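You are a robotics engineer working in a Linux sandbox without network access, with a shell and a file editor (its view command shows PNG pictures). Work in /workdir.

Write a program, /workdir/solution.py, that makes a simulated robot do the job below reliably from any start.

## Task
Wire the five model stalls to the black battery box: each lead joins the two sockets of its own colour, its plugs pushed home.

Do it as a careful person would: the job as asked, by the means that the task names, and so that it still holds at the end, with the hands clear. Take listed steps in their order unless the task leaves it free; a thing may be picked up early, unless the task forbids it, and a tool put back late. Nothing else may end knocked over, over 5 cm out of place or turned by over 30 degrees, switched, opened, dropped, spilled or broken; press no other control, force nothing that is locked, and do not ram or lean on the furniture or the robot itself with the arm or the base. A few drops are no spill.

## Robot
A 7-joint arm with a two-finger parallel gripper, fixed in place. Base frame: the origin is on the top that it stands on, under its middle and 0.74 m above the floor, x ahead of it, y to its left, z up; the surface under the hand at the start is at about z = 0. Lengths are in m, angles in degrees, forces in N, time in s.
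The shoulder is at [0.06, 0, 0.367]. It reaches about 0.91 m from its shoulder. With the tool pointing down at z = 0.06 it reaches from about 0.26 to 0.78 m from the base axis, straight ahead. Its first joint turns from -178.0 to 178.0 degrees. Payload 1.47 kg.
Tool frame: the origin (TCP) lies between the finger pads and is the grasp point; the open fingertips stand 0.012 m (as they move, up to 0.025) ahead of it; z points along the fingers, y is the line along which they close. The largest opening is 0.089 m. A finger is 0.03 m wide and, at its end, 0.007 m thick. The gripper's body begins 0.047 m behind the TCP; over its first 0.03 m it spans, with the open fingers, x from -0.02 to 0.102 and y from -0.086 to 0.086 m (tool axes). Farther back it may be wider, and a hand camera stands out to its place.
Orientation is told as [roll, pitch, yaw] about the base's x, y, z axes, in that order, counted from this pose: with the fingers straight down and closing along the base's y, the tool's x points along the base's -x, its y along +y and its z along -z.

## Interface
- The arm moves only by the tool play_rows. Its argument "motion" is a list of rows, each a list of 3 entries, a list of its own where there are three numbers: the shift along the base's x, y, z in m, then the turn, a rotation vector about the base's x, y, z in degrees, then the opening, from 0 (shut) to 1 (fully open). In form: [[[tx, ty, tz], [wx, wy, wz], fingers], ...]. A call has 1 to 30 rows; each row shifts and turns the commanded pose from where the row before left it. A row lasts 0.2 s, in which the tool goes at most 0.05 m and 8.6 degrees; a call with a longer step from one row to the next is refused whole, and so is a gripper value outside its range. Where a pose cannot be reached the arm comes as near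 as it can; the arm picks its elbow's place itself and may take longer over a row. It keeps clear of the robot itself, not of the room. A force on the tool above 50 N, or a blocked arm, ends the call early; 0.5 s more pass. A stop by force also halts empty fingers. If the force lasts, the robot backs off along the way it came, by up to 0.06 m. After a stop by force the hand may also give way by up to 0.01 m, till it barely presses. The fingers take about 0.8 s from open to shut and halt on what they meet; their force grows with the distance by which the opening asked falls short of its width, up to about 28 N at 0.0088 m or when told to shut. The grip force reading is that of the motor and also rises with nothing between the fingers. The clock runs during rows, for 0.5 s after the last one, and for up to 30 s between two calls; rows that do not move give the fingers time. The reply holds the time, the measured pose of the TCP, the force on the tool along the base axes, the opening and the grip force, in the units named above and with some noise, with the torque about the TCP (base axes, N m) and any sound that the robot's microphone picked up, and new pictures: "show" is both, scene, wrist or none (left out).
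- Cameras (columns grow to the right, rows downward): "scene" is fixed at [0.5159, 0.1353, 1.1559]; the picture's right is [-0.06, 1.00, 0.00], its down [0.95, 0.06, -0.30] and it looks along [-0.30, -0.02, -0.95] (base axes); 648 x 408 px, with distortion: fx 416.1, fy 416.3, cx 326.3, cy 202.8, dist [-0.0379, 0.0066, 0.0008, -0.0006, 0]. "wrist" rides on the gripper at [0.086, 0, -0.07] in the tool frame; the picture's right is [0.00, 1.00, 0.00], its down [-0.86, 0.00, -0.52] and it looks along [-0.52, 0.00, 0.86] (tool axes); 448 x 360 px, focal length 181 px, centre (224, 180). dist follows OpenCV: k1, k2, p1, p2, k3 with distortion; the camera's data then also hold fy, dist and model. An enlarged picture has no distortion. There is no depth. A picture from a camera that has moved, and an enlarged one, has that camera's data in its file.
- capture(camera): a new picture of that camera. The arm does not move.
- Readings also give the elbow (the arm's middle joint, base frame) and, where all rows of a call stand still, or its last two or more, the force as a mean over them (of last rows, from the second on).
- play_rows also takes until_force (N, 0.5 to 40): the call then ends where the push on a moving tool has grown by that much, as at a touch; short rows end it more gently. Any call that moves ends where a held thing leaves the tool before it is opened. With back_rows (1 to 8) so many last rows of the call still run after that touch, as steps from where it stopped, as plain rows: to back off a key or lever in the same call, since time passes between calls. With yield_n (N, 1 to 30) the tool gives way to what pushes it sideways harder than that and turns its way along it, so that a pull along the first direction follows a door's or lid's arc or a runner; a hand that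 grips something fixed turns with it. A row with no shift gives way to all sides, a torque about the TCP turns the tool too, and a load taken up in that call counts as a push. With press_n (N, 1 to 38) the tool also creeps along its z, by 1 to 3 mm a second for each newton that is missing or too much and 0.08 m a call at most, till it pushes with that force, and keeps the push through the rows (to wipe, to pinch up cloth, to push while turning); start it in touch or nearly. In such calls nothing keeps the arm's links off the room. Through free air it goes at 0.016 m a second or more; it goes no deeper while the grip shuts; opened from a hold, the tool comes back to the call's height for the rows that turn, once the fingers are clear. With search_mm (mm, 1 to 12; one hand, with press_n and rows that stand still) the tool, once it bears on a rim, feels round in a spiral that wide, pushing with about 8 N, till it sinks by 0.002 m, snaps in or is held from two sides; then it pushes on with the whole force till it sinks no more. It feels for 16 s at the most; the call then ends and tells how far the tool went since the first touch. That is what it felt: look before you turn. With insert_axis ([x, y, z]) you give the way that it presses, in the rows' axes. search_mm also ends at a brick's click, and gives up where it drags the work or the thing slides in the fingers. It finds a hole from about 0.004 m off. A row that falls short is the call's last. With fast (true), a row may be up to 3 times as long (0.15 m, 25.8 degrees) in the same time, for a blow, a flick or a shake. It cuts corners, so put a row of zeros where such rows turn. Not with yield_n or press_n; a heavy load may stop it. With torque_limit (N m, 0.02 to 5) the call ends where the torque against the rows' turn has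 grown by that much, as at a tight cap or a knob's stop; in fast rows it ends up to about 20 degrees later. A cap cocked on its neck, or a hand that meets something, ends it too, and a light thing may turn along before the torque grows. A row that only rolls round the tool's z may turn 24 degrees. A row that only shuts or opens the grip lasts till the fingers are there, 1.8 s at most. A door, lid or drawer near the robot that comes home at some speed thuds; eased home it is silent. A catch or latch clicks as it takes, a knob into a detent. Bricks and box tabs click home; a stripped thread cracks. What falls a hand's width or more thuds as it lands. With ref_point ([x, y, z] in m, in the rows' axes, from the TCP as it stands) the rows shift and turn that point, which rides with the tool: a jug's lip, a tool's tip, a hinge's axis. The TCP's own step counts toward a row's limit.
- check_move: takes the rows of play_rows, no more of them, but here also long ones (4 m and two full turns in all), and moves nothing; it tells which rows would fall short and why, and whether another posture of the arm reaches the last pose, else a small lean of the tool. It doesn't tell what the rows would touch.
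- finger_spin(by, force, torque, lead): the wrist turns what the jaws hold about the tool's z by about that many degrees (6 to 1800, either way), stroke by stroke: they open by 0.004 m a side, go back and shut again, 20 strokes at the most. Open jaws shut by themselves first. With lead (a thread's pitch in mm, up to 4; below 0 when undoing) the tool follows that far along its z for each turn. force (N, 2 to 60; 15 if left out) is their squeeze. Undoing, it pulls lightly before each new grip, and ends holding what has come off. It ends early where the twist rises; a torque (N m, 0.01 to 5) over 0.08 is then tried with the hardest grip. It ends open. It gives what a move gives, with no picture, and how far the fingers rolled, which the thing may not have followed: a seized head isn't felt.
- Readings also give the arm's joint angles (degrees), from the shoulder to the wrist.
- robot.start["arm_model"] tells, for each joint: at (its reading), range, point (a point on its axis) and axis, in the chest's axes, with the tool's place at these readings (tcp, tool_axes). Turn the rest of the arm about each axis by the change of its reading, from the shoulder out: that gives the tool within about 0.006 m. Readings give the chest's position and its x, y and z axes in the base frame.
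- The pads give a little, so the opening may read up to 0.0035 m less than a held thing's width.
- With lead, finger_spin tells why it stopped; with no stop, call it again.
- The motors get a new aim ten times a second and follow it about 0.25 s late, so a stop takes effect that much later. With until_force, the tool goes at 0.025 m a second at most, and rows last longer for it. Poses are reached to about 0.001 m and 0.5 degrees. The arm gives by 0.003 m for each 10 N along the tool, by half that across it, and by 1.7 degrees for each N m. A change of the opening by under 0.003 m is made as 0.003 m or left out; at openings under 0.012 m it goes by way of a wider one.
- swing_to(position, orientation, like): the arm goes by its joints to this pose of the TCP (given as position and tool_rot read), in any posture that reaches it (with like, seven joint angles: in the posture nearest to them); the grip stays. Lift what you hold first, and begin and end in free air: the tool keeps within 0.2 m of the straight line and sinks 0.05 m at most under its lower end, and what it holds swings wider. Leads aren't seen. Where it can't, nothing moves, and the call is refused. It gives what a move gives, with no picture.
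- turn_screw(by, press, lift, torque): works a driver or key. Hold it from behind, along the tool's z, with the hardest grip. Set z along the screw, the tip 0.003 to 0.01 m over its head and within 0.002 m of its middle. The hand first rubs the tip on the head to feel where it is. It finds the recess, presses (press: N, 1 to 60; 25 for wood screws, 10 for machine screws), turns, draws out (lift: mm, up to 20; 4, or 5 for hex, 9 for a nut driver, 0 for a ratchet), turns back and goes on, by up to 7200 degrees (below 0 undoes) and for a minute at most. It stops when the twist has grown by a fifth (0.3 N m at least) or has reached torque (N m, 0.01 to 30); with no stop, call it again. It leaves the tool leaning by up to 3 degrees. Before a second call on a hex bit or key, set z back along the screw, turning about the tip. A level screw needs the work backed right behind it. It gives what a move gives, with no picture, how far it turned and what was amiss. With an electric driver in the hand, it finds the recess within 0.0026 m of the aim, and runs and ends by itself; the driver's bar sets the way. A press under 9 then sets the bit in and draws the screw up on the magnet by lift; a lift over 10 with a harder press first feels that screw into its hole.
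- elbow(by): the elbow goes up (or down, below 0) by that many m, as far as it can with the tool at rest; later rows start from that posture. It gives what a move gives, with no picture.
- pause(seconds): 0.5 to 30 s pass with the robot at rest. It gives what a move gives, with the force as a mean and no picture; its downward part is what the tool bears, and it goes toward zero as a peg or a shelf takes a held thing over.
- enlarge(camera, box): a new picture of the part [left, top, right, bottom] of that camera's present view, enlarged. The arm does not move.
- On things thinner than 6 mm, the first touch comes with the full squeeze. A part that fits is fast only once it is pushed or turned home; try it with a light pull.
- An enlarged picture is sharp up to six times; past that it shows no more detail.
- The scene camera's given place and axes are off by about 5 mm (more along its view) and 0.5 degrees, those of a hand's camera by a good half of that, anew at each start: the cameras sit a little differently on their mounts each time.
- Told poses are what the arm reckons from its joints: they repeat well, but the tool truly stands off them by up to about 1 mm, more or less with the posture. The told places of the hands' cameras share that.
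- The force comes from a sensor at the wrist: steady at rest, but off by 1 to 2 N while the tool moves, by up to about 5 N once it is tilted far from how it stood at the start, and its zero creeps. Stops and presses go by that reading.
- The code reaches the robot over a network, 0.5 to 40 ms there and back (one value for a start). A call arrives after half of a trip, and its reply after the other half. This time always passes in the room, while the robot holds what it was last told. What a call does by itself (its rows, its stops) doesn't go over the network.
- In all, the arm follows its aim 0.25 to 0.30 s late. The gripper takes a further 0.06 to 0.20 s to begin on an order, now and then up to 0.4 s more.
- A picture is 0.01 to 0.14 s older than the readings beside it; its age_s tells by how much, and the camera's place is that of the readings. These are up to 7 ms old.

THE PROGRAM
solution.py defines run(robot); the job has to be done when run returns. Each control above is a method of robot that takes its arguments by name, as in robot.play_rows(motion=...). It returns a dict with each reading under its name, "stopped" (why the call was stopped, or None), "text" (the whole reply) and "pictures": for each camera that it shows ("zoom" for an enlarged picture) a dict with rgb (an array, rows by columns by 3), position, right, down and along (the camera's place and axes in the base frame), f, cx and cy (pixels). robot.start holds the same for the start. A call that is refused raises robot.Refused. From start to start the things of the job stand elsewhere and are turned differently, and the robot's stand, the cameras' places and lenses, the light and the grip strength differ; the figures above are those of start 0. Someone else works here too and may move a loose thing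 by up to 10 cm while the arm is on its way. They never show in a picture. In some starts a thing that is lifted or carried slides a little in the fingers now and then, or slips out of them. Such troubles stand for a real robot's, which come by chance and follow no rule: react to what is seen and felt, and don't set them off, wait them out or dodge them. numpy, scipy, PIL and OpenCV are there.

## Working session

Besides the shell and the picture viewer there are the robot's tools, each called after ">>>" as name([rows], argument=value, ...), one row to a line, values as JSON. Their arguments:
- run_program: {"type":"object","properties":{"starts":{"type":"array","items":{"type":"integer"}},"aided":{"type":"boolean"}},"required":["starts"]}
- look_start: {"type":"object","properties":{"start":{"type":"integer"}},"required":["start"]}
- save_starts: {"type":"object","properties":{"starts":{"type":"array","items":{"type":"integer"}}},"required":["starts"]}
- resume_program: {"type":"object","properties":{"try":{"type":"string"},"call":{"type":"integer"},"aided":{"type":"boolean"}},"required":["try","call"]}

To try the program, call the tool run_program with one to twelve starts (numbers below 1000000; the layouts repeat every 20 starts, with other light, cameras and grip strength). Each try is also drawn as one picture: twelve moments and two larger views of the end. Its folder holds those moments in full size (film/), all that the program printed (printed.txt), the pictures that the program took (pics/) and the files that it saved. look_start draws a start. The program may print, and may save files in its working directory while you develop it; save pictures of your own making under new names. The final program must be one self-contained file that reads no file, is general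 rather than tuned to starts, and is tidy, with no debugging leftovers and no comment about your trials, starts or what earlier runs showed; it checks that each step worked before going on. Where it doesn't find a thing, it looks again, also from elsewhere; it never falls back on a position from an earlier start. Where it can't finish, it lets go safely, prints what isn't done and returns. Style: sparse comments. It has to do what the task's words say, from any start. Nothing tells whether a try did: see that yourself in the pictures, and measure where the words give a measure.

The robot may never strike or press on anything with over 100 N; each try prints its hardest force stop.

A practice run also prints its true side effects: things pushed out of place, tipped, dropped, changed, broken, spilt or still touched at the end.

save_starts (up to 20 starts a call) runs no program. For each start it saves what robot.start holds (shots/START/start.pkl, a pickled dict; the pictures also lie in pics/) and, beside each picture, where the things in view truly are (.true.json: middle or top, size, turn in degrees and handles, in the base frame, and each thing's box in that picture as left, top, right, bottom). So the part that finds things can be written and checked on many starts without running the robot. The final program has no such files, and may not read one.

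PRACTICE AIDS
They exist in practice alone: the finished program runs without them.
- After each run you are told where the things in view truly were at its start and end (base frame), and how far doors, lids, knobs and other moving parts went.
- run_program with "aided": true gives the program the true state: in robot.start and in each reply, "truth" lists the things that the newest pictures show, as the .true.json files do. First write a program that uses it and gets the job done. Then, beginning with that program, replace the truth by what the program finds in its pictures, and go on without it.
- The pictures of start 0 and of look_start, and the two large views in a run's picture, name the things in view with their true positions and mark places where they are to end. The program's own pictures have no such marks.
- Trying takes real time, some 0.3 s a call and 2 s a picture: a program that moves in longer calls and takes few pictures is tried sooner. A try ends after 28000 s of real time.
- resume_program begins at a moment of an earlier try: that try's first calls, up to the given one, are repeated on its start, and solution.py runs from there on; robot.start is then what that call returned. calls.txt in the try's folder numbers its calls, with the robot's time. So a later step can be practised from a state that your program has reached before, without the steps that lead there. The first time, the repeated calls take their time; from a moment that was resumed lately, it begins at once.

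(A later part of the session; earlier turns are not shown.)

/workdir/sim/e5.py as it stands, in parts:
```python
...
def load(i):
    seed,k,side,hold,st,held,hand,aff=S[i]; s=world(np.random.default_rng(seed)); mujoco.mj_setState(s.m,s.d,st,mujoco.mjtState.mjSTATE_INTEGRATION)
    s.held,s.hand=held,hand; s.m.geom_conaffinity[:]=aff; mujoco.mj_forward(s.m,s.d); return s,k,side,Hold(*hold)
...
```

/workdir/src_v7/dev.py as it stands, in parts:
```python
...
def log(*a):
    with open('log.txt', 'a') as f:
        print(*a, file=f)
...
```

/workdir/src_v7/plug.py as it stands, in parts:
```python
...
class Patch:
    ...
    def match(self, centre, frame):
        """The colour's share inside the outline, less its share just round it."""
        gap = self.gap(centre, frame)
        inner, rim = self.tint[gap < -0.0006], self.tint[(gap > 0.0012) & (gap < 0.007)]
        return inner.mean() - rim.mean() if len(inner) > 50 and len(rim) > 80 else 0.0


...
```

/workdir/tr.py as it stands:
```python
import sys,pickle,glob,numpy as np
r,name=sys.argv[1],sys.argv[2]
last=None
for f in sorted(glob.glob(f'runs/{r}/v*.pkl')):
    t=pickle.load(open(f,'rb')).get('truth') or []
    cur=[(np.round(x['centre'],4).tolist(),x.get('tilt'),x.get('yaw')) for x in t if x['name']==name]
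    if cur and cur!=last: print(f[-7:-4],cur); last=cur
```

>>> run_program(starts=[22,23,25,26,28,29,30,32,37,38,39,40], aided=true)

```text
start 22: the program ran to its end; ended at 1002 s after 746 calls; force stops 0; side effects: blue lead is still touched; red lead is still touched; green lead is still touched; picture: runs/035_start22/film.png
truly, at the start (base frame, m): red lead middle [0.281, 0.415, 0.016]; red plug middle [0.159, 0.436, 0.02], turned -90.0 degrees; red plug middle [0.159, 0.394, 0.02], turned -90.0 degrees; yellow lead middle [0.271, -0.153, 0.016]; yellow plug middle [0.148, -0.142, 0.02], turned -85.0 degrees; yellow plug middle [0.152, -0.184, 0.02], turned -85.0 degrees; green lead middle [0.278, -0.237, 0.016]; green plug middle [0.155, -0.226, 0.02], turned -85.0 degrees; green plug middle [0.159, -0.268, 0.02], turned -85.0 degrees; blue lead middle [0.281, 0.495, 0.016]; blue plug middle [0.159, 0.516, 0.02], turned -90.0 degrees; blue plug middle [0.159, 0.474, 0.02], turned -90.0 degrees; white lead middle [0.281, 0.335, 0.016]; white plug middle [0.159, 0.356, 0.02], turned -90.0 degrees; white plug middle [0.159, 0.314, 0.02], turned -90.0 degrees; model stall street middle [0.235, 0.102, 0.04], turned -90.0 degrees
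truly, at the end (base frame, m): red lead middle [0.186, 0.182, 0.062]; red plug middle [0.244, 0.23, 0.043], turned -24.0 degrees; red plug middle [0.165, 0.102, 0.057], turned 77.0 degrees; yellow lead middle [0.198, 0.047, 0.059]; yellow plug middle [0.165, 0.05, 0.057], turned 121.0 degrees; yellow plug middle [0.244, 0.166, 0.043], turned -33.0 degrees; green lead middle [0.183, 0.208, 0.065]; green plug middle [0.164, 0.206, 0.056], turned 117.0 degrees; green plug middle [0.244, 0.103, 0.042], turned 131.0 degrees; blue lead middle [0.195, -0.025, 0.086]; blue plug middle [0.245, 0.038, 0.042], turned 50.0 degrees; blue plug middle [0.165, -0.002, 0.057], turned 101.0 degrees; white lead middle [0.21, 0.104, 0.061]; white plug middle [0.164, 0.154, 0.057], turned 64.0 degrees; white plug middle [0.246, -0.025, 0.043], turned -144.0 degrees; model stall street middle [0.235, 0.102, 0.04], turned -90.0 degrees
All five leads are wired.

start 23: the program ran to its end; ended at 990 s after 709 calls; force stops 0; side effects: none; picture: runs/035_start23/film.png
truly, at the start (base frame, m): red lead middle [0.32, 0.316, 0.016]; red plug middle [0.198, 0.337, 0.02], turned -90.0 degrees; red plug middle [0.198, 0.296, 0.02], turned -90.0 degrees; yellow lead middle [0.342, -0.245, 0.016]; yellow plug middle [0.221, -0.219, 0.02], turned -92.0 degrees; yellow plug middle [0.22, -0.261, 0.02], turned -92.0 degrees; green lead middle [0.339, -0.329, 0.016]; green plug middle [0.218, -0.303, 0.02], turned -92.0 degrees; green plug middle [0.217, -0.345, 0.02], turned -92.0 degrees; blue lead middle [0.32, 0.396, 0.016]; blue plug middle [0.199, 0.417, 0.02], turned -90.0 degrees; blue plug middle [0.199, 0.376, 0.02], turned -90.0 degrees; white lead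 middle [0.319, 0.236, 0.016]; white plug middle [0.198, 0.257, 0.02], turned -90.0 degrees; white plug middle [0.198, 0.216, 0.02], turned -90.0 degrees; model stall street middle [0.277, -0.006, 0.04], turned -88.0 degrees
truly, at the end (base frame, m): red lead middle [0.185, 0.081, 0.052]; red plug middle [0.283, 0.122, 0.042], turned -30.0 degrees; red plug middle [0.207, -0.008, 0.056], turned 82.0 degrees; yellow lead middle [0.254, -0.043, 0.058]; yellow plug middle [0.208, -0.06, 0.057], turned 123.0 degrees; yellow plug middle [0.285, 0.058, 0.043], turned -130.0 degrees; green lead middle [0.25, 0.084, 0.058]; green plug middle [0.287, -0.006, 0.043], turned 43.0 degrees; green plug middle [0.204, 0.096, 0.056], turned 80.0 degrees; blue lead middle [0.24, -0.122, 0.073]; blue plug middle [0.289, -0.07, 0.042], turned 51.0 degrees; blue plug middle [0.21, -0.112, 0.056], turned 102.0 degrees; white lead middle [0.241, -0.013, 0.058]; white plug middle [0.291, -0.134, 0.043], turned -57.0 degrees; white plug middle [0.205, 0.044, 0.056], turned 70.0 degrees; model stall street middle [0.277, -0.006, 0.04], turned -88.0 degrees
All five leads are wired.

start 25: the program ran to its end; ended at 1004 s after 779 calls; force stops 0; side effects: none; picture: runs/035_start25/film.png
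truly, at the start (base frame, m): red lead middle [0.291, 0.318, 0.016]; red plug middle [0.169, 0.333, 0.02], turned -87.0 degrees; red plug middle [0.171, 0.291, 0.02], turned -87.0 degrees; yellow lead middle [0.309, -0.27, 0.016]; yellow plug middle [0.189, -0.294, 0.02], turned -88.0 degrees; green lead middle [0.312, -0.354, 0.016]; green plug middle [0.19, -0.337, 0.02], turned -88.0 degrees; green plug middle [0.191, -0.378, 0.02], turned -88.0 degrees; blue lead middle [0.287, 0.398, 0.016]; blue plug middle [0.165, 0.413, 0.02], turned -87.0 degrees; blue plug middle [0.167, 0.371, 0.02], turned -87.0 degrees; white lead middle [0.295, 0.238, 0.016]; white plug middle [0.173, 0.253, 0.02], turned -87.0 degrees; white plug middle [0.175, 0.211, 0.02], turned -87.0 degrees; model stall street middle [0.289, -0.001, 0.04], turned -88.0 degrees
truly, at the end (base frame, m): red lead middle [0.243, 0.071, 0.06]; red plug middle [0.295, 0.127, 0.042], turned 64.0 degrees; red plug middle [0.219, -0.003, 0.056], turned 51.0 degrees; yellow lead middle [0.254, -0.065, 0.059]; yellow plug middle [0.297, 0.063, 0.042], turned 140.0 degrees; yellow plug middle [0.22, -0.055, 0.056], turned 125.0 degrees; green lead middle [0.239, 0.106, 0.061]; green plug middle [0.216, 0.101, 0.056], turned 81.0 degrees; green plug middle [0.299, -0.001, 0.042], turned 133.0 degrees; blue lead middle [0.228, -0.133, 0.052]; blue plug middle [0.301, -0.065, 0.042], turned 52.0 degrees; blue plug middle [0.222, -0.107, 0.056], turned 53.0 degrees; white lead middle [0.28, -0.007, 0.054]; white plug middle [0.303, -0.129, 0.043], turned -59.0 degrees; white plug middle [0.217, 0.049, 0.056], turned 71.0 degrees; model stall street middle [0.289, -0.001, 0.04], turned -88.0 degrees
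All five leads are wired.

start 26: the program ran to its end; ended at 1081 s after 827 calls; force stops 0; side effects: none; picture: runs/035_start26/film.png
truly, at the start (base frame, m): red lead middle [0.34, 0.285, 0.016]; red plug middle [0.217, 0.289, 0.02], turned -82.0 degrees; red plug middle [0.223, 0.248, 0.02], turned -82.0 degrees; yellow lead middle [0.353, -0.282, 0.016]; yellow plug middle [0.231, -0.261, 0.02], turned -90.0 degrees; yellow plug middle [0.231, -0.303, 0.02], turned -90.0 degrees; green lead middle [0.352, -0.366, 0.016]; green plug middle [0.231, -0.345, 0.02], turned -90.0 degrees; green plug middle [0.231, -0.387, 0.02], turned -90.0 degrees; blue lead middle [0.33, 0.364, 0.016]; blue plug middle [0.206, 0.369, 0.02], turned -82.0 degrees; blue plug middle [0.212, 0.327, 0.02], turned -82.0 degrees; white lead middle [0.351, 0.205, 0.016]; white plug middle [0.228, 0.21, 0.02], turned -82.0 degrees; white plug middle [0.233, 0.169, 0.02], turned -82.0 degrees; wide lead board middle [0.315, 0.281, 0.007], turned -82.0 degrees
truly, at the end (base frame, m): red lead middle [0.175, 0.035, 0.061]; red plug middle [0.28, 0.074, 0.043], turned -33.0 degrees; red plug middle [0.197, -0.052, 0.057], turned 80.0 degrees; yellow lead middle [0.246, -0.11, 0.062]; yellow plug middle [0.278, 0.01, 0.043], turned 138.0 degrees; yellow plug middle [0.196, -0.104, 0.057], turned 125.0 degrees; green lead middle [0.253, 0.05, 0.058]; green plug middle [0.199, 0.052, 0.057], turned 46.0 degrees; green plug middle [0.277, -0.054, 0.042], turned -141.0 degrees; blue lead middle [0.217, -0.19, 0.063]; blue plug middle [0.275, -0.117, 0.042], turned -41.0 degrees; blue plug middle [0.195, -0.156, 0.056], turned 120.0 degrees; white lead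 middle [0.256, -0.057, 0.053]; white plug middle [0.274, -0.182, 0.043], turned -60.0 degrees; white plug middle [0.198, 0.0, 0.057], turned 68.0 degrees; model stall street middle [0.267, -0.053, 0.04], turned -91.0 degrees
All five leads are wired.

start 28: the program ran to its end; ended at 1032 s after 747 calls; force stops 0; side effects: none; picture: runs/035_start28/film.png
truly, at the start (base frame, m): red lead middle [0.322, 0.331, 0.016]; red plug middle [0.199, 0.325, 0.02], turned -77.0 degrees; red plug middle [0.208, 0.284, 0.02], turned -77.0 degrees; yellow lead middle [0.305, -0.273, 0.016]; yellow plug middle [0.187, -0.238, 0.02], turned -96.0 degrees; yellow plug middle [0.182, -0.28, 0.02], turned -96.0 degrees; green lead middle [0.296, -0.356, 0.016]; green plug middle [0.177, -0.322, 0.02], turned -96.0 degrees; green plug middle [0.173, -0.363, 0.02], turned -96.0 degrees; blue lead middle [0.305, 0.409, 0.016]; blue plug middle [0.181, 0.403, 0.02], turned -77.0 degrees; blue plug middle [0.191, 0.362, 0.02], turned -77.0 degrees; white lead middle [0.34, 0.253, 0.016]; white plug middle [0.217, 0.247, 0.02], turned -77.0 degrees; white plug middle [0.226, 0.206, 0.02], turned -77.0 degrees; wide lead board middle [0.297, 0.326, 0.007], turned -77.0 degrees
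truly, at the end (base frame, m): red lead middle [0.249, 0.061, 0.059]; red plug middle [0.3, 0.118, 0.042], turned 63.0 degrees; red plug middle [0.219, -0.009, 0.056], turned 78.0 degrees; yellow lead middle [0.271, -0.051, 0.054]; yellow plug middle [0.219, -0.061, 0.056], turned 121.0 degrees; yellow plug middle [0.3, 0.054, 0.043], turned -132.0 degrees; green lead middle [0.244, 0.099, 0.06]; green plug middle [0.22, 0.095, 0.056], turned 78.0 degrees; green plug middle [0.299, -0.01, 0.043], turned 131.0 degrees; blue lead middle [0.248, -0.125, 0.073]; blue plug middle [0.299, -0.074, 0.042], turned 50.0 degrees; blue plug middle [0.218, -0.113, 0.056], turned 100.0 degrees; white lead middle [0.28, -0.023, 0.052]; white plug middle [0.298, -0.138, 0.043], turned -59.0 degrees; white plug middle [0.22, 0.043, 0.057], turned 68.0 degrees; model stall street middle [0.289, -0.01, 0.04], turned -90.0 degrees
All five leads are wired.

start 29: the program ran to its end; ended at 986 s after 740 calls; force stops 0; side effects: none; picture: runs/035_start29/film.png
truly, at the start (base frame, m): red lead middle [0.329, 0.371, 0.016]; red plug middle [0.207, 0.386, 0.02], turned -87.0 degrees; red plug middle [0.209, 0.344, 0.02], turned -87.0 degrees; yellow lead middle [0.338, -0.196, 0.016]; yellow plug middle [0.22, -0.162, 0.02], turned -96.0 degrees; yellow plug middle [0.215, -0.203, 0.02], turned -96.0 degrees; green lead middle [0.329, -0.279, 0.016]; green plug middle [0.211, -0.245, 0.02], turned -96.0 degrees; green plug middle [0.206, -0.287, 0.02], turned -96.0 degrees; blue lead middle [0.325, 0.451, 0.016]; blue plug middle [0.202, 0.466, 0.02], turned -87.0 degrees; blue plug middle [0.205, 0.424, 0.02], turned -87.0 degrees; white lead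 middle [0.334, 0.291, 0.016]; white plug middle [0.211, 0.306, 0.02], turned -87.0 degrees; white plug middle [0.213, 0.264, 0.02], turned -87.0 degrees; model stall street middle [0.282, 0.056, 0.04], turned -91.0 degrees
truly, at the end (base frame, m): red lead middle [0.194, 0.148, 0.053]; red plug middle [0.294, 0.184, 0.043], turned -33.0 degrees; red plug middle [0.212, 0.057, 0.056], turned 79.0 degrees; yellow lead middle [0.264, 0.016, 0.054]; yellow plug middle [0.212, 0.005, 0.056], turned 121.0 degrees; yellow plug middle [0.293, 0.12, 0.043], turned -123.0 degrees; green lead middle [0.26, 0.162, 0.066]; green plug middle [0.214, 0.161, 0.056], turned 78.0 degrees; green plug middle [0.292, 0.056, 0.042], turned -140.0 degrees; blue lead middle [0.24, -0.061, 0.072]; blue plug middle [0.292, -0.008, 0.042], turned 49.0 degrees; blue plug middle [0.211, -0.047, 0.056], turned 100.0 degrees; white lead middle [0.273, 0.053, 0.054]; white plug middle [0.291, -0.072, 0.042], turned -61.0 degrees; white plug middle [0.213, 0.109, 0.056], turned 48.0 degrees; model stall street middle [0.282, 0.056, 0.04], turned -91.0 degrees
All five leads are wired.

start 30: the program ran to its end; ended at 945 s after 706 calls; force stops 0; side effects: none; picture: runs/035_start30/film.png
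truly, at the start (base frame, m): red lead middle [0.331, 0.365, 0.016]; red plug middle [0.209, 0.386, 0.02], turned -90.0 degrees; red plug middle [0.209, 0.344, 0.02], turned -90.0 degrees; yellow lead middle [0.355, -0.201, 0.016]; yellow plug middle [0.235, -0.174, 0.02], turned -93.0 degrees; yellow plug middle [0.233, -0.216, 0.02], turned -93.0 degrees; green lead middle [0.351, -0.285, 0.016]; green plug middle [0.231, -0.258, 0.02], turned -93.0 degrees; green plug middle [0.229, -0.3, 0.02], turned -93.0 degrees; blue lead middle [0.331, 0.445, 0.016]; blue plug middle [0.209, 0.466, 0.02], turned -90.0 degrees; blue plug middle [0.209, 0.424, 0.02], turned -90.0 degrees; white lead middle [0.331, 0.285, 0.016]; white plug middle [0.209, 0.306, 0.02], turned -90.0 degrees; white plug middle [0.209, 0.264, 0.02], turned -90.0 degrees; wide lead board middle [0.305, 0.365, 0.007], turned -90.0 degrees
truly, at the end (base frame, m): red lead middle [0.177, 0.149, 0.052]; red plug middle [0.276, 0.187, 0.043], turned -33.0 degrees; red plug middle [0.197, 0.059, 0.056], turned 80.0 degrees; yellow lead middle [0.25, 0.016, 0.057]; yellow plug middle [0.197, 0.007, 0.056], turned 111.0 degrees; yellow plug middle [0.276, 0.123, 0.043], turned -121.0 degrees; green lead middle [0.242, 0.172, 0.055]; green plug middle [0.196, 0.163, 0.056], turned 78.0 degrees; green plug middle [0.277, 0.059, 0.042], turned 41.0 degrees; blue lead middle [0.227, -0.061, 0.07]; blue plug middle [0.277, -0.004, 0.042], turned 50.0 degrees; blue plug middle [0.197, -0.045, 0.056], turned 101.0 degrees; white lead middle [0.245, 0.061, 0.065]; white plug middle [0.197, 0.111, 0.056], turned 67.0 degrees; white plug middle [0.277, -0.069, 0.042], turned 128.0 degrees; model stall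 street middle [0.267, 0.059, 0.04], turned -90.0 degrees
All five leads are wired.

start 32: the program ran to its end; ended at 1029 s after 776 calls; force stops 0; side effects: blue lead is still touched; red lead is still touched; yellow lead is still touched; green lead is still touched; picture: runs/035_start32/film.png
truly, at the start (base frame, m): red lead middle [0.275, 0.424, 0.016]; red plug middle [0.152, 0.438, 0.02], turned -86.0 degrees; red plug middle [0.155, 0.396, 0.02], turned -86.0 degrees; yellow lead middle [0.286, -0.163, 0.016]; yellow plug middle [0.168, -0.129, 0.02], turned -96.0 degrees; yellow plug middle [0.163, -0.17, 0.02], turned -96.0 degrees; green lead middle [0.277, -0.246, 0.016]; green plug middle [0.159, -0.212, 0.02], turned -96.0 degrees; green plug middle [0.154, -0.254, 0.02], turned -96.0 degrees; blue lead middle [0.27, 0.504, 0.016]; blue plug middle [0.147, 0.518, 0.02], turned -86.0 degrees; blue plug middle [0.15, 0.476, 0.02], turned -86.0 degrees; white lead middle [0.28, 0.344, 0.016]; white plug middle [0.157, 0.358, 0.02], turned -86.0 degrees; white plug middle [0.16, 0.316, 0.02], turned -86.0 degrees; wide lead board middle [0.249, 0.423, 0.007], turned -86.0 degrees
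truly, at the end (base frame, m): red lead middle [0.156, 0.194, 0.058]; red plug middle [0.24, 0.218, 0.043], turned -30.0 degrees; red plug middle [0.163, 0.088, 0.056], turned 77.0 degrees; yellow lead middle [0.199, 0.033, 0.059]; yellow plug middle [0.165, 0.036, 0.056], turned 124.0 degrees; yellow plug middle [0.241, 0.154, 0.043], turned -30.0 degrees; green lead middle [0.176, 0.191, 0.068]; green plug middle [0.16, 0.192, 0.057], turned 127.0 degrees; green plug middle [0.243, 0.09, 0.043], turned 132.0 degrees; blue lead middle [0.164, -0.041, 0.066]; blue plug middle [0.245, 0.026, 0.042], turned -38.0 degrees; blue plug middle [0.166, -0.016, 0.057], turned 103.0 degrees; white lead middle [0.208, 0.079, 0.056]; white plug middle [0.246, -0.038, 0.042], turned -47.0 degrees; white plug middle [0.162, 0.14, 0.057], turned 70.0 degrees; model stall street middle [0.233, 0.09, 0.04], turned -88.0 degrees
All five leads are wired.

start 37: the program ran to its end; ended at 973 s after 730 calls; force stops 0; side effects: none; picture: runs/035_start37/film.png
truly, at the start (base frame, m): red lead middle [0.305, 0.418, 0.016]; red plug middle [0.183, 0.436, 0.02], turned -89.0 degrees; red plug middle [0.184, 0.394, 0.02], turned -89.0 degrees; yellow lead middle [0.263, -0.153, 0.016]; yellow plug middle [0.141, -0.134, 0.02], turned -89.0 degrees; yellow plug middle [0.142, -0.175, 0.02], turned -89.0 degrees; green lead middle [0.264, -0.237, 0.016]; green plug middle [0.142, -0.218, 0.02], turned -89.0 degrees; green plug middle [0.143, -0.259, 0.02], turned -89.0 degrees; blue lead middle [0.303, 0.498, 0.016]; blue plug middle [0.181, 0.516, 0.02], turned -89.0 degrees; blue plug middle [0.182, 0.474, 0.02], turned -89.0 degrees; white lead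 middle [0.307, 0.338, 0.016]; white plug middle [0.185, 0.356, 0.02], turned -89.0 degrees; white plug middle [0.186, 0.314, 0.02], turned -89.0 degrees; wide lead board middle [0.279, 0.418, 0.007], turned -89.0 degrees
truly, at the end (base frame, m): red lead middle [0.187, 0.178, 0.057]; red plug middle [0.244, 0.228, 0.043], turned -27.0 degrees; red plug middle [0.162, 0.101, 0.056], turned 77.0 degrees; yellow lead middle [0.201, 0.083, 0.083]; yellow plug middle [0.243, 0.164, 0.043], turned 60.0 degrees; yellow plug middle [0.162, 0.049, 0.056], turned 123.0 degrees; green lead middle [0.211, 0.216, 0.059]; green plug middle [0.162, 0.205, 0.058], turned 55.0 degrees; green plug middle [0.242, 0.1, 0.042], turned 130.0 degrees; blue lead middle [0.188, -0.012, 0.084]; blue plug middle [0.242, 0.036, 0.042], turned -40.0 degrees; blue plug middle [0.161, -0.003, 0.056], turned 101.0 degrees; white lead middle [0.218, 0.097, 0.054]; white plug middle [0.163, 0.153, 0.057], turned 65.0 degrees; white plug middle [0.241, -0.029, 0.043], turned 129.0 degrees; model stall street middle [0.232, 0.1, 0.04], turned -91.0 degrees
All five leads are wired.

start 38: the program ran to its end; ended at 1007 s after 741 calls; force stops 0; side effects: none; picture: runs/035_start38/film.png
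truly, at the start (base frame, m): red lead middle [0.333, 0.323, 0.016]; red plug middle [0.211, 0.338, 0.02], turned -87.0 degrees; red plug middle [0.213, 0.296, 0.02], turned -87.0 degrees; yellow lead middle [0.291, -0.255, 0.016]; yellow plug middle [0.168, -0.245, 0.02], turned -85.0 degrees; yellow plug middle [0.172, -0.286, 0.02], turned -85.0 degrees; green lead middle [0.298, -0.339, 0.016]; green plug middle [0.175, -0.328, 0.02], turned -85.0 degrees; green plug middle [0.179, -0.37, 0.02], turned -85.0 degrees; blue lead middle [0.329, 0.403, 0.016]; blue plug middle [0.209, 0.376, 0.02], turned -87.0 degrees; white lead middle [0.337, 0.243, 0.016]; white plug middle [0.215, 0.258, 0.02], turned -87.0 degrees; white plug middle [0.217, 0.217, 0.02], turned -87.0 degrees; model stall street middle [0.282, 0.001, 0.04], turned -91.0 degrees; narrow lead board middle [0.269, -0.299, 0.007], turned -85.0 degrees
truly, at the end (base frame, m): red lead middle [0.194, 0.093, 0.054]; red plug middle [0.293, 0.129, 0.043], turned -33.0 degrees; red plug middle [0.212, 0.002, 0.056], turned 80.0 degrees; yellow lead middle [0.263, -0.038, 0.054]; yellow plug middle [0.212, -0.05, 0.056], turned 112.0 degrees; yellow plug middle [0.293, 0.065, 0.043], turned -123.0 degrees; green lead middle [0.258, 0.112, 0.064]; green plug middle [0.213, 0.106, 0.057], turned 78.0 degrees; green plug middle [0.292, 0.001, 0.042], turned 129.0 degrees; blue lead middle [0.241, -0.113, 0.073]; blue plug middle [0.292, -0.063, 0.042], turned 49.0 degrees; blue plug middle [0.211, -0.102, 0.056], turned 100.0 degrees; white lead middle [0.274, -0.004, 0.054]; white plug middle [0.292, -0.127, 0.043], turned -60.0 degrees; white plug middle [0.213, 0.054, 0.056], turned 69.0 degrees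; model stall street middle [0.282, 0.001, 0.04], turned -91.0 degrees
All five leads are wired.

start 39: the program ran to its end; ended at 1057 s after 788 calls; force stops 0; side effects: none; picture: runs/035_start39/film.png
truly, at the start (base frame, m): red lead middle [0.285, 0.258, 0.016]; red plug middle [0.163, 0.278, 0.02], turned -90.0 degrees; red plug middle [0.163, 0.236, 0.02], turned -90.0 degrees; yellow lead middle [0.312, -0.288, 0.016]; yellow plug middle [0.191, -0.264, 0.02], turned -91.0 degrees; yellow plug middle [0.19, -0.306, 0.02], turned -91.0 degrees; green lead middle [0.31, -0.372, 0.016]; green plug middle [0.189, -0.348, 0.02], turned -91.0 degrees; green plug middle [0.188, -0.39, 0.02], turned -91.0 degrees; blue lead middle [0.285, 0.338, 0.016]; blue plug middle [0.163, 0.358, 0.02], turned -90.0 degrees; blue plug middle [0.163, 0.316, 0.02], turned -90.0 degrees; white lead middle [0.285, 0.178, 0.016]; white plug middle [0.164, 0.198, 0.02], turned -90.0 degrees; white plug middle [0.164, 0.156, 0.02], turned -90.0 degrees; wide lead board middle [0.259, 0.258, 0.007], turned -90.0 degrees
truly, at the end (base frame, m): red lead middle [0.185, 0.042, 0.057]; red plug middle [0.285, 0.078, 0.043], turned -32.0 degrees; red plug middle [0.205, -0.05, 0.056], turned 81.0 degrees; yellow lead middle [0.248, -0.107, 0.058]; yellow plug middle [0.285, 0.014, 0.043], turned 139.0 degrees; yellow plug middle [0.205, -0.102, 0.056], turned 125.0 degrees; green lead middle [0.25, 0.063, 0.056]; green plug middle [0.205, 0.054, 0.056], turned 78.0 degrees; green plug middle [0.285, -0.05, 0.043], turned 40.0 degrees; blue lead middle [0.227, -0.189, 0.058]; blue plug middle [0.284, -0.114, 0.045], turned 50.0 degrees; blue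 plug middle [0.205, -0.154, 0.056], turned 101.0 degrees; white lead middle [0.267, -0.046, 0.061]; white plug middle [0.205, 0.002, 0.057], turned 65.0 degrees; white plug middle [0.285, -0.178, 0.043], turned 30.0 degrees; model stall street middle [0.275, -0.05, 0.04], turned -90.0 degrees
All five leads are wired.

start 40: the program ran to its end; ended at 965 s after 709 calls; force stops 0; side effects: none; picture: runs/035_start40/film.png
truly, at the start (base frame, m): red lead middle [0.331, 0.265, 0.016]; red plug middle [0.209, 0.286, 0.02], turned -90.0 degrees; red plug middle [0.209, 0.244, 0.02], turned -90.0 degrees; yellow lead middle [0.334, -0.32, 0.016]; yellow plug middle [0.217, -0.283, 0.02], turned -98.0 degrees; yellow plug middle [0.211, -0.324, 0.02], turned -98.0 degrees; green lead middle [0.323, -0.403, 0.016]; green plug middle [0.205, -0.366, 0.02], turned -98.0 degrees; green plug middle [0.2, -0.408, 0.02], turned -98.0 degrees; blue lead middle [0.331, 0.345, 0.016]; blue plug middle [0.209, 0.366, 0.02], turned -90.0 degrees; blue plug middle [0.209, 0.324, 0.02], turned -90.0 degrees; white lead middle [0.331, 0.185, 0.016]; white plug middle [0.209, 0.206, 0.02], turned -90.0 degrees; white plug middle [0.209, 0.164, 0.02], turned -90.0 degrees; wide lead board middle [0.305, 0.265, 0.007], turned -90.0 degrees
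truly, at the end (base frame, m): red lead middle [0.181, 0.034, 0.059]; red plug middle [0.285, 0.078, 0.043], turned -32.0 degrees; red plug middle [0.205, -0.05, 0.056], turned 81.0 degrees; yellow lead middle [0.263, -0.108, 0.066]; yellow plug middle [0.205, -0.102, 0.056], turned 123.0 degrees; yellow plug middle [0.285, 0.013, 0.043], turned 141.0 degrees; green lead middle [0.251, 0.062, 0.06]; green plug middle [0.205, 0.054, 0.056], turned 78.0 degrees; green plug middle [0.285, -0.05, 0.042], turned 130.0 degrees; blue lead middle [0.218, -0.191, 0.056]; blue plug middle [0.285, -0.114, 0.043], turned 50.0 degrees; blue plug middle [0.205, -0.154, 0.056], turned 101.0 degrees; white lead middle [0.26, -0.054, 0.05]; white plug middle [0.205, 0.002, 0.057], turned 55.0 degrees; white plug middle [0.285, -0.178, 0.043], turned 124.0 degrees; model stall street middle [0.275, -0.05, 0.04], turned -90.0 degrees
All five leads are wired.
```

```bash
cd /workdir; for s in 22 23 25 26 28 29 30 32 37 38 39 40; do echo "== $s"; python3 lg.py 035_start$s | grep -E "!|P |F\[|=>F" | sed -E 's/ \[[0-9, ]+\] [0-9.]+ / /; s/!regrip [0-9.]+ [0-9.]+/RG/g; s/!sweep (-?[0-9]+) [0-9]+ /SW/g; s/!FINAL.*//' | grep -E "SW|!|=>F" | cut -c1-210; done
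```

```text
== 22
2:yellow at(0.15,-0.14,0.020)a30 s-5/0.93  h28F[e3,-2] h30 h30P SW-1.4 h31 p-3.3>-10.8@21s =>T0.1/0.42T1
4:red at(0.16,0.39,0.020)a30 s-3/0.93  h29 h28[e2,-0] h32 SW-0.9 h31 SW-1.2 h29[e3,-2] SW-1.3 h30[e3,-1] p-1.8>-6.7@13 p-6.7>-11.2@15s =>T-0.1/0.36T1
6:green at(0.15,-0.22,0.020)a30 s-6/0.96  h30 !LOST MODEL h32 h33 h31[e2,-0] SW-1.4 h31 p-1.8>-2.0@13 p-2.1>-10.9@13s =>T-1.2/0.39T-0
8:blue at(0.16,0.47,0.020)a30 s-4/0.95  h29 h30 h30P SW-0.7 h30P p-1.0>-10.2@16s =>T0.1/0.38T1
9:blue at(0.27,-0.16,0.020)a100 s3/0.94  h100 h101 PIV-3 h17 h17 h16 SW-0.3 h16 p-1.3>-5.7@13 RG p-7.5>-12.7@14s =>T0.3/0.38T0 
== 23
1:yellow at(0.29,-0.25,0.020)a90 s2/0.95  h90 h92[e2,+2] PIV-4 h16 h15 h17 SW0.8 h18 SW0.6 h17 SW0.6 h18 p-1.7>-9.2@16s =>T1.1/0.49T0
7:green at(0.29,0.26,0.020)a90 s2/0.95  h91 h93 PIV-5 h13 h13 h14 SW-0.2 h15 p-1.8>-6.5@14 RG p-8.3>-10.4@16s =>T-0.3/0.47T0
9:blue at(0.29,-0.26,0.020)a90 s2/0.95  h89 h94 PIV-4 h15 h14 h15 SW0.1 h15 p-0.6>-5.9@15 p-5.9>-9.8@16s =>T0.8/0.48T0 
== 25
3:yellow at(0.30,-0.23,0.020)a90 s3/0.94  h91 h91 PIV-7 h15 h15 h17 SW0.6 h17 SW0.4 h17 SW0.1 h17 p-1.8>-9.2@15s =>T0.7/0.48T0
6:green at(0.19,-0.34,0.020)a30 s-1/0.98  h30 !LOST MODEL h31 h30 SW-0.5 h29 SW-0.5 h30 SW-0.7 h30 merr2 p-0.1>-5.6@15 p-5.6>-10.1@21s =>T-0.5/0.34T-0
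9:blue at(0.30,-0.26,0.020)a90 s2/0.95  h90 h90 PIV-6 h17 h16 h19 SW0.7 h19 SW0.1 h19 SW0.2 h19 p-1.9>-9.5@17s =>T0.0/0.47T0 
== 26
1:yellow at(0.28,-0.28,0.020)a90 s3/0.89  h89 h94 PIV-7 h17 h17 h17 SW1.1 h17[e2,-0] SW1.5 h18 merr2 SW1.2 h17 p0.9>-3.0@13 RG p-6.3>-12.0@27s =>T1.8/0.48T1
2:white at(0.23,0.17,0.020)a30 s-6/0.93  h29 h29 h28 SW0.5 h27 SW0.7 h26 SW0.8 h26 p-0.1>-4.3@14 p-4.3>-8.5@21s =>T1.7/0.42T1
5:red at(0.28,0.19,0.020)a100 s1/0.93  h99 h101 PIV-7 h14 h14 h14 merr2 SW1.2 h15 SW0.8 h15 SW-0.1 h15 p-0.4>-4.5@15 RG p-7.9>-13.1@18s =>T-0.5/0.37T1
6:green at(0.23,-0.34,0.020)a30 s-5/0.94  h30 h33 h32 h30 SW0.2 h31 p-0.7>-4.5@13 p-4.5>-9.0@20s =>T0.4/0.35T1
7:green at(0.28,0.22,0.020)a100 s2/0.93  h100P h101 PIV-5 h14 h14 h14 SW-0.3 h14 p-2.0>-9.1@13s =>T0.7/0.50T0
8:blue at(0.21,0.33,0.020)a30 s-4/0.94  h29 h32 h32 h31 SW0.0 h31 SW-0.1 h31 SW0.3 h31 p-0.1>-4.5@13 p-4.5>-9.2@15s =>T0.4/0.29T-0
9:blue at(0.27,-0.32,0.020)a90 s2/0.94  h90 !LOST MODEL h91 PIV-6 h14 !LOST MODEL h15 h15 SW0.5 h13 SW0.5 h15 SW0.0 h15 p-0.6>-4.7@14 RG p-8.7>-14.1@19s =>T-2.9/0.43T0 
== 28
3:yellow at(0.29,-0.25,0.020)a90 s4/0.94  h91 h91 PIV-5 h18 h19 h18 SW-0.4 h19 SW-0.3 h18 SW0.2 h18 p-0.3>-8.5@16s =>T0.9/0.49T0
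4:red at(0.21,0.28,0.020)a30 s-4/0.93  h29 h28 h29[e2,-2] SW-0.8 h28 p-2.1>-10.1@14s =>T0.9/0.38T-0
5:red at(0.28,0.23,0.020)a100 s1/0.94  h100 h101 PIV-5 h18 h18 h18 SW-0.4 h18 SW-0.6 h18 SW-0.2 h19 p-1.6>-5.4@13 p-5.4>-10.2@19s =>T0.1/0.46T0
6:green at(0.18,-0.32,0.020)a30 s-1/0.98  h29 !LOST MODEL h29 h29 SW-0.7 h28 p-2.9>-10.2@13s =>T-0.5/0.42T-0
9:blue at(0.28,-0.27,0.020)a90 s2/0.94  h90 h92 PIV-5 h16 h17 h17 SW-0.2 h18 SW0.1 h18 SW0.0 h18 p-1.3>-10.3@17s =>T0.2/0.41T0 
== 29
7:green at(0.24,0.26,0.026)a83 s23/0.96  h76 h80 PIV-5 h15 h15 h16 SW-0.1 h16 SW-0.6 h19 p-2.0>-9.9@17s =>T0.8/0.47T0
9:blue at(0.29,-0.21,0.020)a90 s2/0.95  h91 h92 PIV-4 h14 h17 h16 SW0.4 h16 SW0.5 h17 SW0.3 h17 p-1.8>-9.3@16s =>T0.9/0.46T0 
== 30
4:red at(0.21,0.34,0.020)a30 s-3/0.94  h30 h29 h27 SW-0.9 h28[e3,-3] p-2.5>-10.7@16s =>T0.8/0.35T-0
6:green at(0.23,-0.26,0.020)a30 s-2/0.97  h29 !LOST MODEL h29 h31 p-0.7>-5.6@15 p-5.6>-10.5@22s =>T-0.2/0.36T-0
9:blue at(0.28,-0.19,0.020)a90 s3/0.95 o16 h89[e2,-1] h89 PIV-3 h9F[e3,+3] h9[e3,+2] h9P[e3,+2] SW-2.5 h9P[e3,+2] SW-2.6 h9P[e3,+2] SW-2.9 h9P[e3,+2] p-3.5>-7.5@13 p-7.5>-12.3@16s =>T-1.8/0.29T0 
== 32
6:green at(0.16,-0.21,0.020)a30 s-4/0.97  h30 h32[e2,-4] !LOST MODEL h34 !LOST MODEL h34 h34 SW-0.8 h33 p-3.7>-10.4@13s =>T0.0/0.46T1
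7:green at(0.26,0.33,0.020)a90 s2/0.95  h91 !LOST MODEL h92 PIV-4 h21 !LOST MODEL h21 h20 SW0.4 h21 SW0.2 h21 SW0.5 h21 p-1.0>-5.3@13 RG #602HARD p-7.2>-14.6@18s =>T-2.8/0.37T1
8:blue at(0.15,0.48,0.020)a30 s-4/0.95  h30 h31[e4,-6] h31P SW-0.9 h31P p-1.0>-1.0@12 p-0.9>-6.3@14 p-6.3>-10.3@16s =>T-0.3/0.33T1
9:blue at(0.24,-0.22,0.020)a100 s1/0.94  h100 !LOST MODEL h101 PIV-3 h16[e2,+1] !LOST MODEL h15 h15 SW0.6 h16 SW0.3 h16 SW-0.1 h15 p-2.2>-9.5@13s =>T-0.2/0.46T0 
== 37
2:yellow at(0.14,-0.17,0.020)a30 s-5/0.94  h29 h30 h29 SW-0.4 h29 p-2.0>-9.9@14s =>T0.5/0.47T-0
6:green at(0.14,-0.22,0.020)a30 s-5/0.95  h30 !LOST MODEL h31 !LOST MODEL h31 h30 SW-0.3 h30 SW-0.1 h29 SW1.8 h30 p-1.9>-9.3@14s =>T0.6/0.34T1
7:green at(0.23,0.35,0.020)a90 s2/0.94  h90 h91 PIV-6 h16 h15 h16 SW0.0 h15 SW0.1 h15 SW0.5 h15 p-1.6>-9.3@14s =>T0.7/0.40T0
== 38
3:yellow at(0.29,-0.27,0.020)a90 s2/0.95  h90 h94[e2,+1] PIV-4 h17 h17 h19 SW0.1 h19 SW0.1 h20 SW0.0 h19 p-1.6>-9.8@17s =>T0.1/0.48T0
5:red at(0.29,0.24,0.020)a90 s1/0.94  h90 h91 PIV-5 h19 h19 h19 SW-0.5 h20 SW-0.8 h20 SW-1.1 h20 p-1.5>-5.6@13 RG p-7.5>-12.7@23s =>T0.7/0.49T1
9:blue at(0.29,-0.25,0.020)a90 s2/0.94  h90 h90 PIV-3 h19 h18 h20 SW-0.7 h20 SW0.2 h20 SW-0.2 h21 p-1.8>-9.7@16s =>T0.2/0.41T0 
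== 39
3:yellow at(0.28,-0.28,0.020)a90 s3/0.91  h91 h91 PIV-5 h19 h19 h19 SW0.4 h19 SW0.3 h19 SW0.5 h19 merr2 p-0.4>-4.1@14 RG p-7.5>-13.0@19s =>T1.3/0.47T1
5:red at(0.29,0.19,0.020)a100 s1/0.93  h99 h101 PIV-4 h16 h16 h15 SW0.7 h16 merr2 SW0.7 h16 merr2 SW0.5 h16 merr2 p0.7>0.6@10 p-0.9>-4.0@13 RG p-7.1>-13.0@20s =>T1.0/0.45T1
9:blue at(0.27,-0.31,0.020)a90 s2/0.94  h90 !LOST MODEL h91 PIV-4 h16 !LOST MODEL h16 h16P SW0.2 h16P SW-0.1 h16P SW0.1 h16P p-0.4>-4.5@14 RG p-7.8>-11.4@26 RG p-7.9>-11.5@32 RG p-8.0>-9.9@22s =>T-0.3/0.35T1 
== 40
3:yellow at(0.27,-0.30,0.020)a90 s2/0.95  h90 h92 PIV-5 h19 h18 h18 SW1.0 h18 SW0.7 h18 SW0.8 h18 p-0.1>-3.9@13 p-3.9>-8.6@20s =>T1.5/0.49T1
7:green at(0.27,0.18,0.020)a100 s1/0.95  h99 h101 merr3 PIV-4 h20 !LOST MODEL h21 h20 SW0.3 h21 SW0.2 h20 SW0.1 h21 p-1.9>-9.1@16s =>T0.8/0.35T0
9:blue at(0.28,-0.31,0.020)a90 s1/0.95  h90 !LOST MODEL h91 PIV-4 h16 !LOST MODEL h16 h16 p-0.7>-5.4@15 p-5.4>-8.9@16s =>T0.7/0.48T1 
```

```bash
cd /workdir && python3 - <<'EOF'
import pickle,cv2,numpy as np,glob
ims=[]
for r in (22,32,37,39):
    F=sorted(glob.glob(f'/workdir/runs/035_start{r}/v*.pkl'))
    for f in F[-2:]:
        im=pickle.load(open(f,'rb'))['rgb'][...,::-1].copy(); cv2.putText(im,str(r),(4,18),0,.6,(0,255,255),2); ims.append(im)
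cv2.imwrite('/workdir/v/a.png',np.vstack([np.hstack(ims[:4]),np.hstack(ims[4:])]))
EOF
```

```text
(no output)
```

View /workdir/v/a.png

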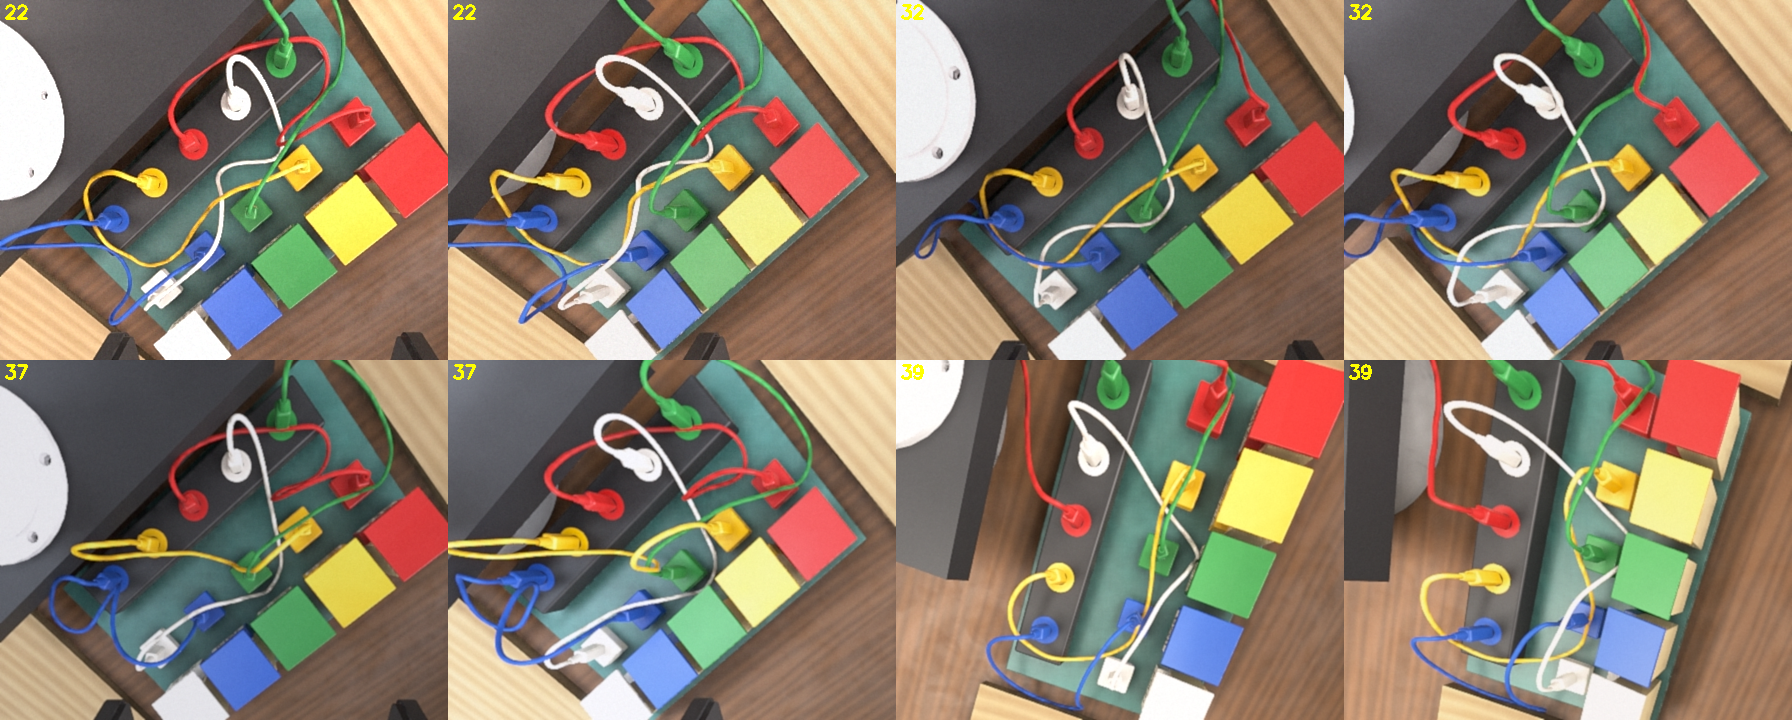

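```bash
cd /workdir && cat > cl.py <<'EOF'
import sys,re,pickle,cv2,numpy as np
ims=[]
for a in sys.argv[1:]:
    r,b=a.split(':'); B=open(f'runs/{r}/log.txt').read().split('=====')[int(b)+1].splitlines()
    P=[]; last=None
    for l in B:
        m=re.match(r'  # pic (\d+)',l)
        if m: last=int(m.group(1))
        if l.startswith('  odd'): P.append((last,l.split()[1]))
    P=P[-4:]; P+=[(last,'end')]; P=[(P[0][0]-2,'hover')]+P
    P+=[None]*(6-len(P))
    for p in P:
        if p is None: ims.append(np.zeros((240,300,3),np.uint8)); continue
        im=pickle.load(open(f'runs/{r}/v{p[0]:03d}.pkl','rb'))['rgb'][...,::-1]
        im=cv2.resize(im,(300,240),interpolation=cv2.INTER_AREA) if p[1] in('hover',) else im[:240,74:374].copy()
        cv2.putText(im,f'{r[9:]}/{p[0]} {p[1]}',(4,16),0,.5,(255,0,255),2); ims.append(im)
cv2.imwrite('v/a.png',np.vstack([np.hstack(ims[k:k+6]) for k in range(0,len(ims),6)]))
EOF
python3 cl.py 035_start39:9 035_start37:6 035_start26:9 035_start28:9 035_start40:3 035_start26:2; python3 tr.py 035_start39 'blue plug' | tail -5;  python3 tr.py 035_start37 'green plug' | tail -12 | cut -c1-110
```

```text
136 [([0.284, -0.114, 0.056], 0, 50.0), ([0.205, -0.154, 0.056], 0, 101.0)]
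137 [([0.284, -0.114, 0.057], 1, 50.0), ([0.205, -0.154, 0.056], 0, 101.0)]
138 [([0.284, -0.114, 0.056], 1, 50.0), ([0.205, -0.154, 0.056], 0, 101.0)]
139 [([0.284, -0.114, 0.043], 4, 50.0), ([0.205, -0.154, 0.056], 0, 101.0)]
140 [([0.284, -0.114, 0.045], 3, 50.0), ([0.205, -0.154, 0.056], 0, 101.0)]
105 [([0.162, 0.205, 0.057], 4, 58.0), ([0.274, 0.1, 0.199], 90, -40.0)]
106 [([0.162, 0.205, 0.057], 4, 58.0), ([0.246, 0.101, 0.117], 50, 180.0)]
108 [([0.162, 0.205, 0.057], 4, 58.0), ([0.264, 0.101, 0.126], 5, 180.0)]
109 [([0.162, 0.205, 0.057], 4, 58.0), ([0.241, 0.102, 0.116], 1, 130.0)]
111 [([0.162, 0.205, 0.057], 4, 57.0), ([0.241, 0.1, 0.055], 1, 130.0)]
112 [([0.162, 0.205, 0.057], 4, 57.0), ([0.242, 0.101, 0.057], 0, 130.0)]
113 [([0.162, 0.205, 0.057], 4, 57.0), ([0.241, 0.101, 0.057], 0, 130.0)]
114 [([0.162, 0.205, 0.057], 4, 57.0), ([0.241, 0.1, 0.056], 0, 130.0)]
115 [([0.162, 0.205, 0.057], 4, 57.0), ([0.242, 0.1, 0.042], 1, 130.0)]
125 [([0.162, 0.205, 0.057], 4, 56.0), ([0.242, 0.1, 0.042], 1, 130.0)]
129 [([0.162, 0.205, 0.058], 4, 56.0), ([0.242, 0.1, 0.042], 1, 130.0)]
138 [([0.162, 0.205, 0.058], 4, 55.0), ([0.242, 0.1, 0.042], 1, 130.0)]
```

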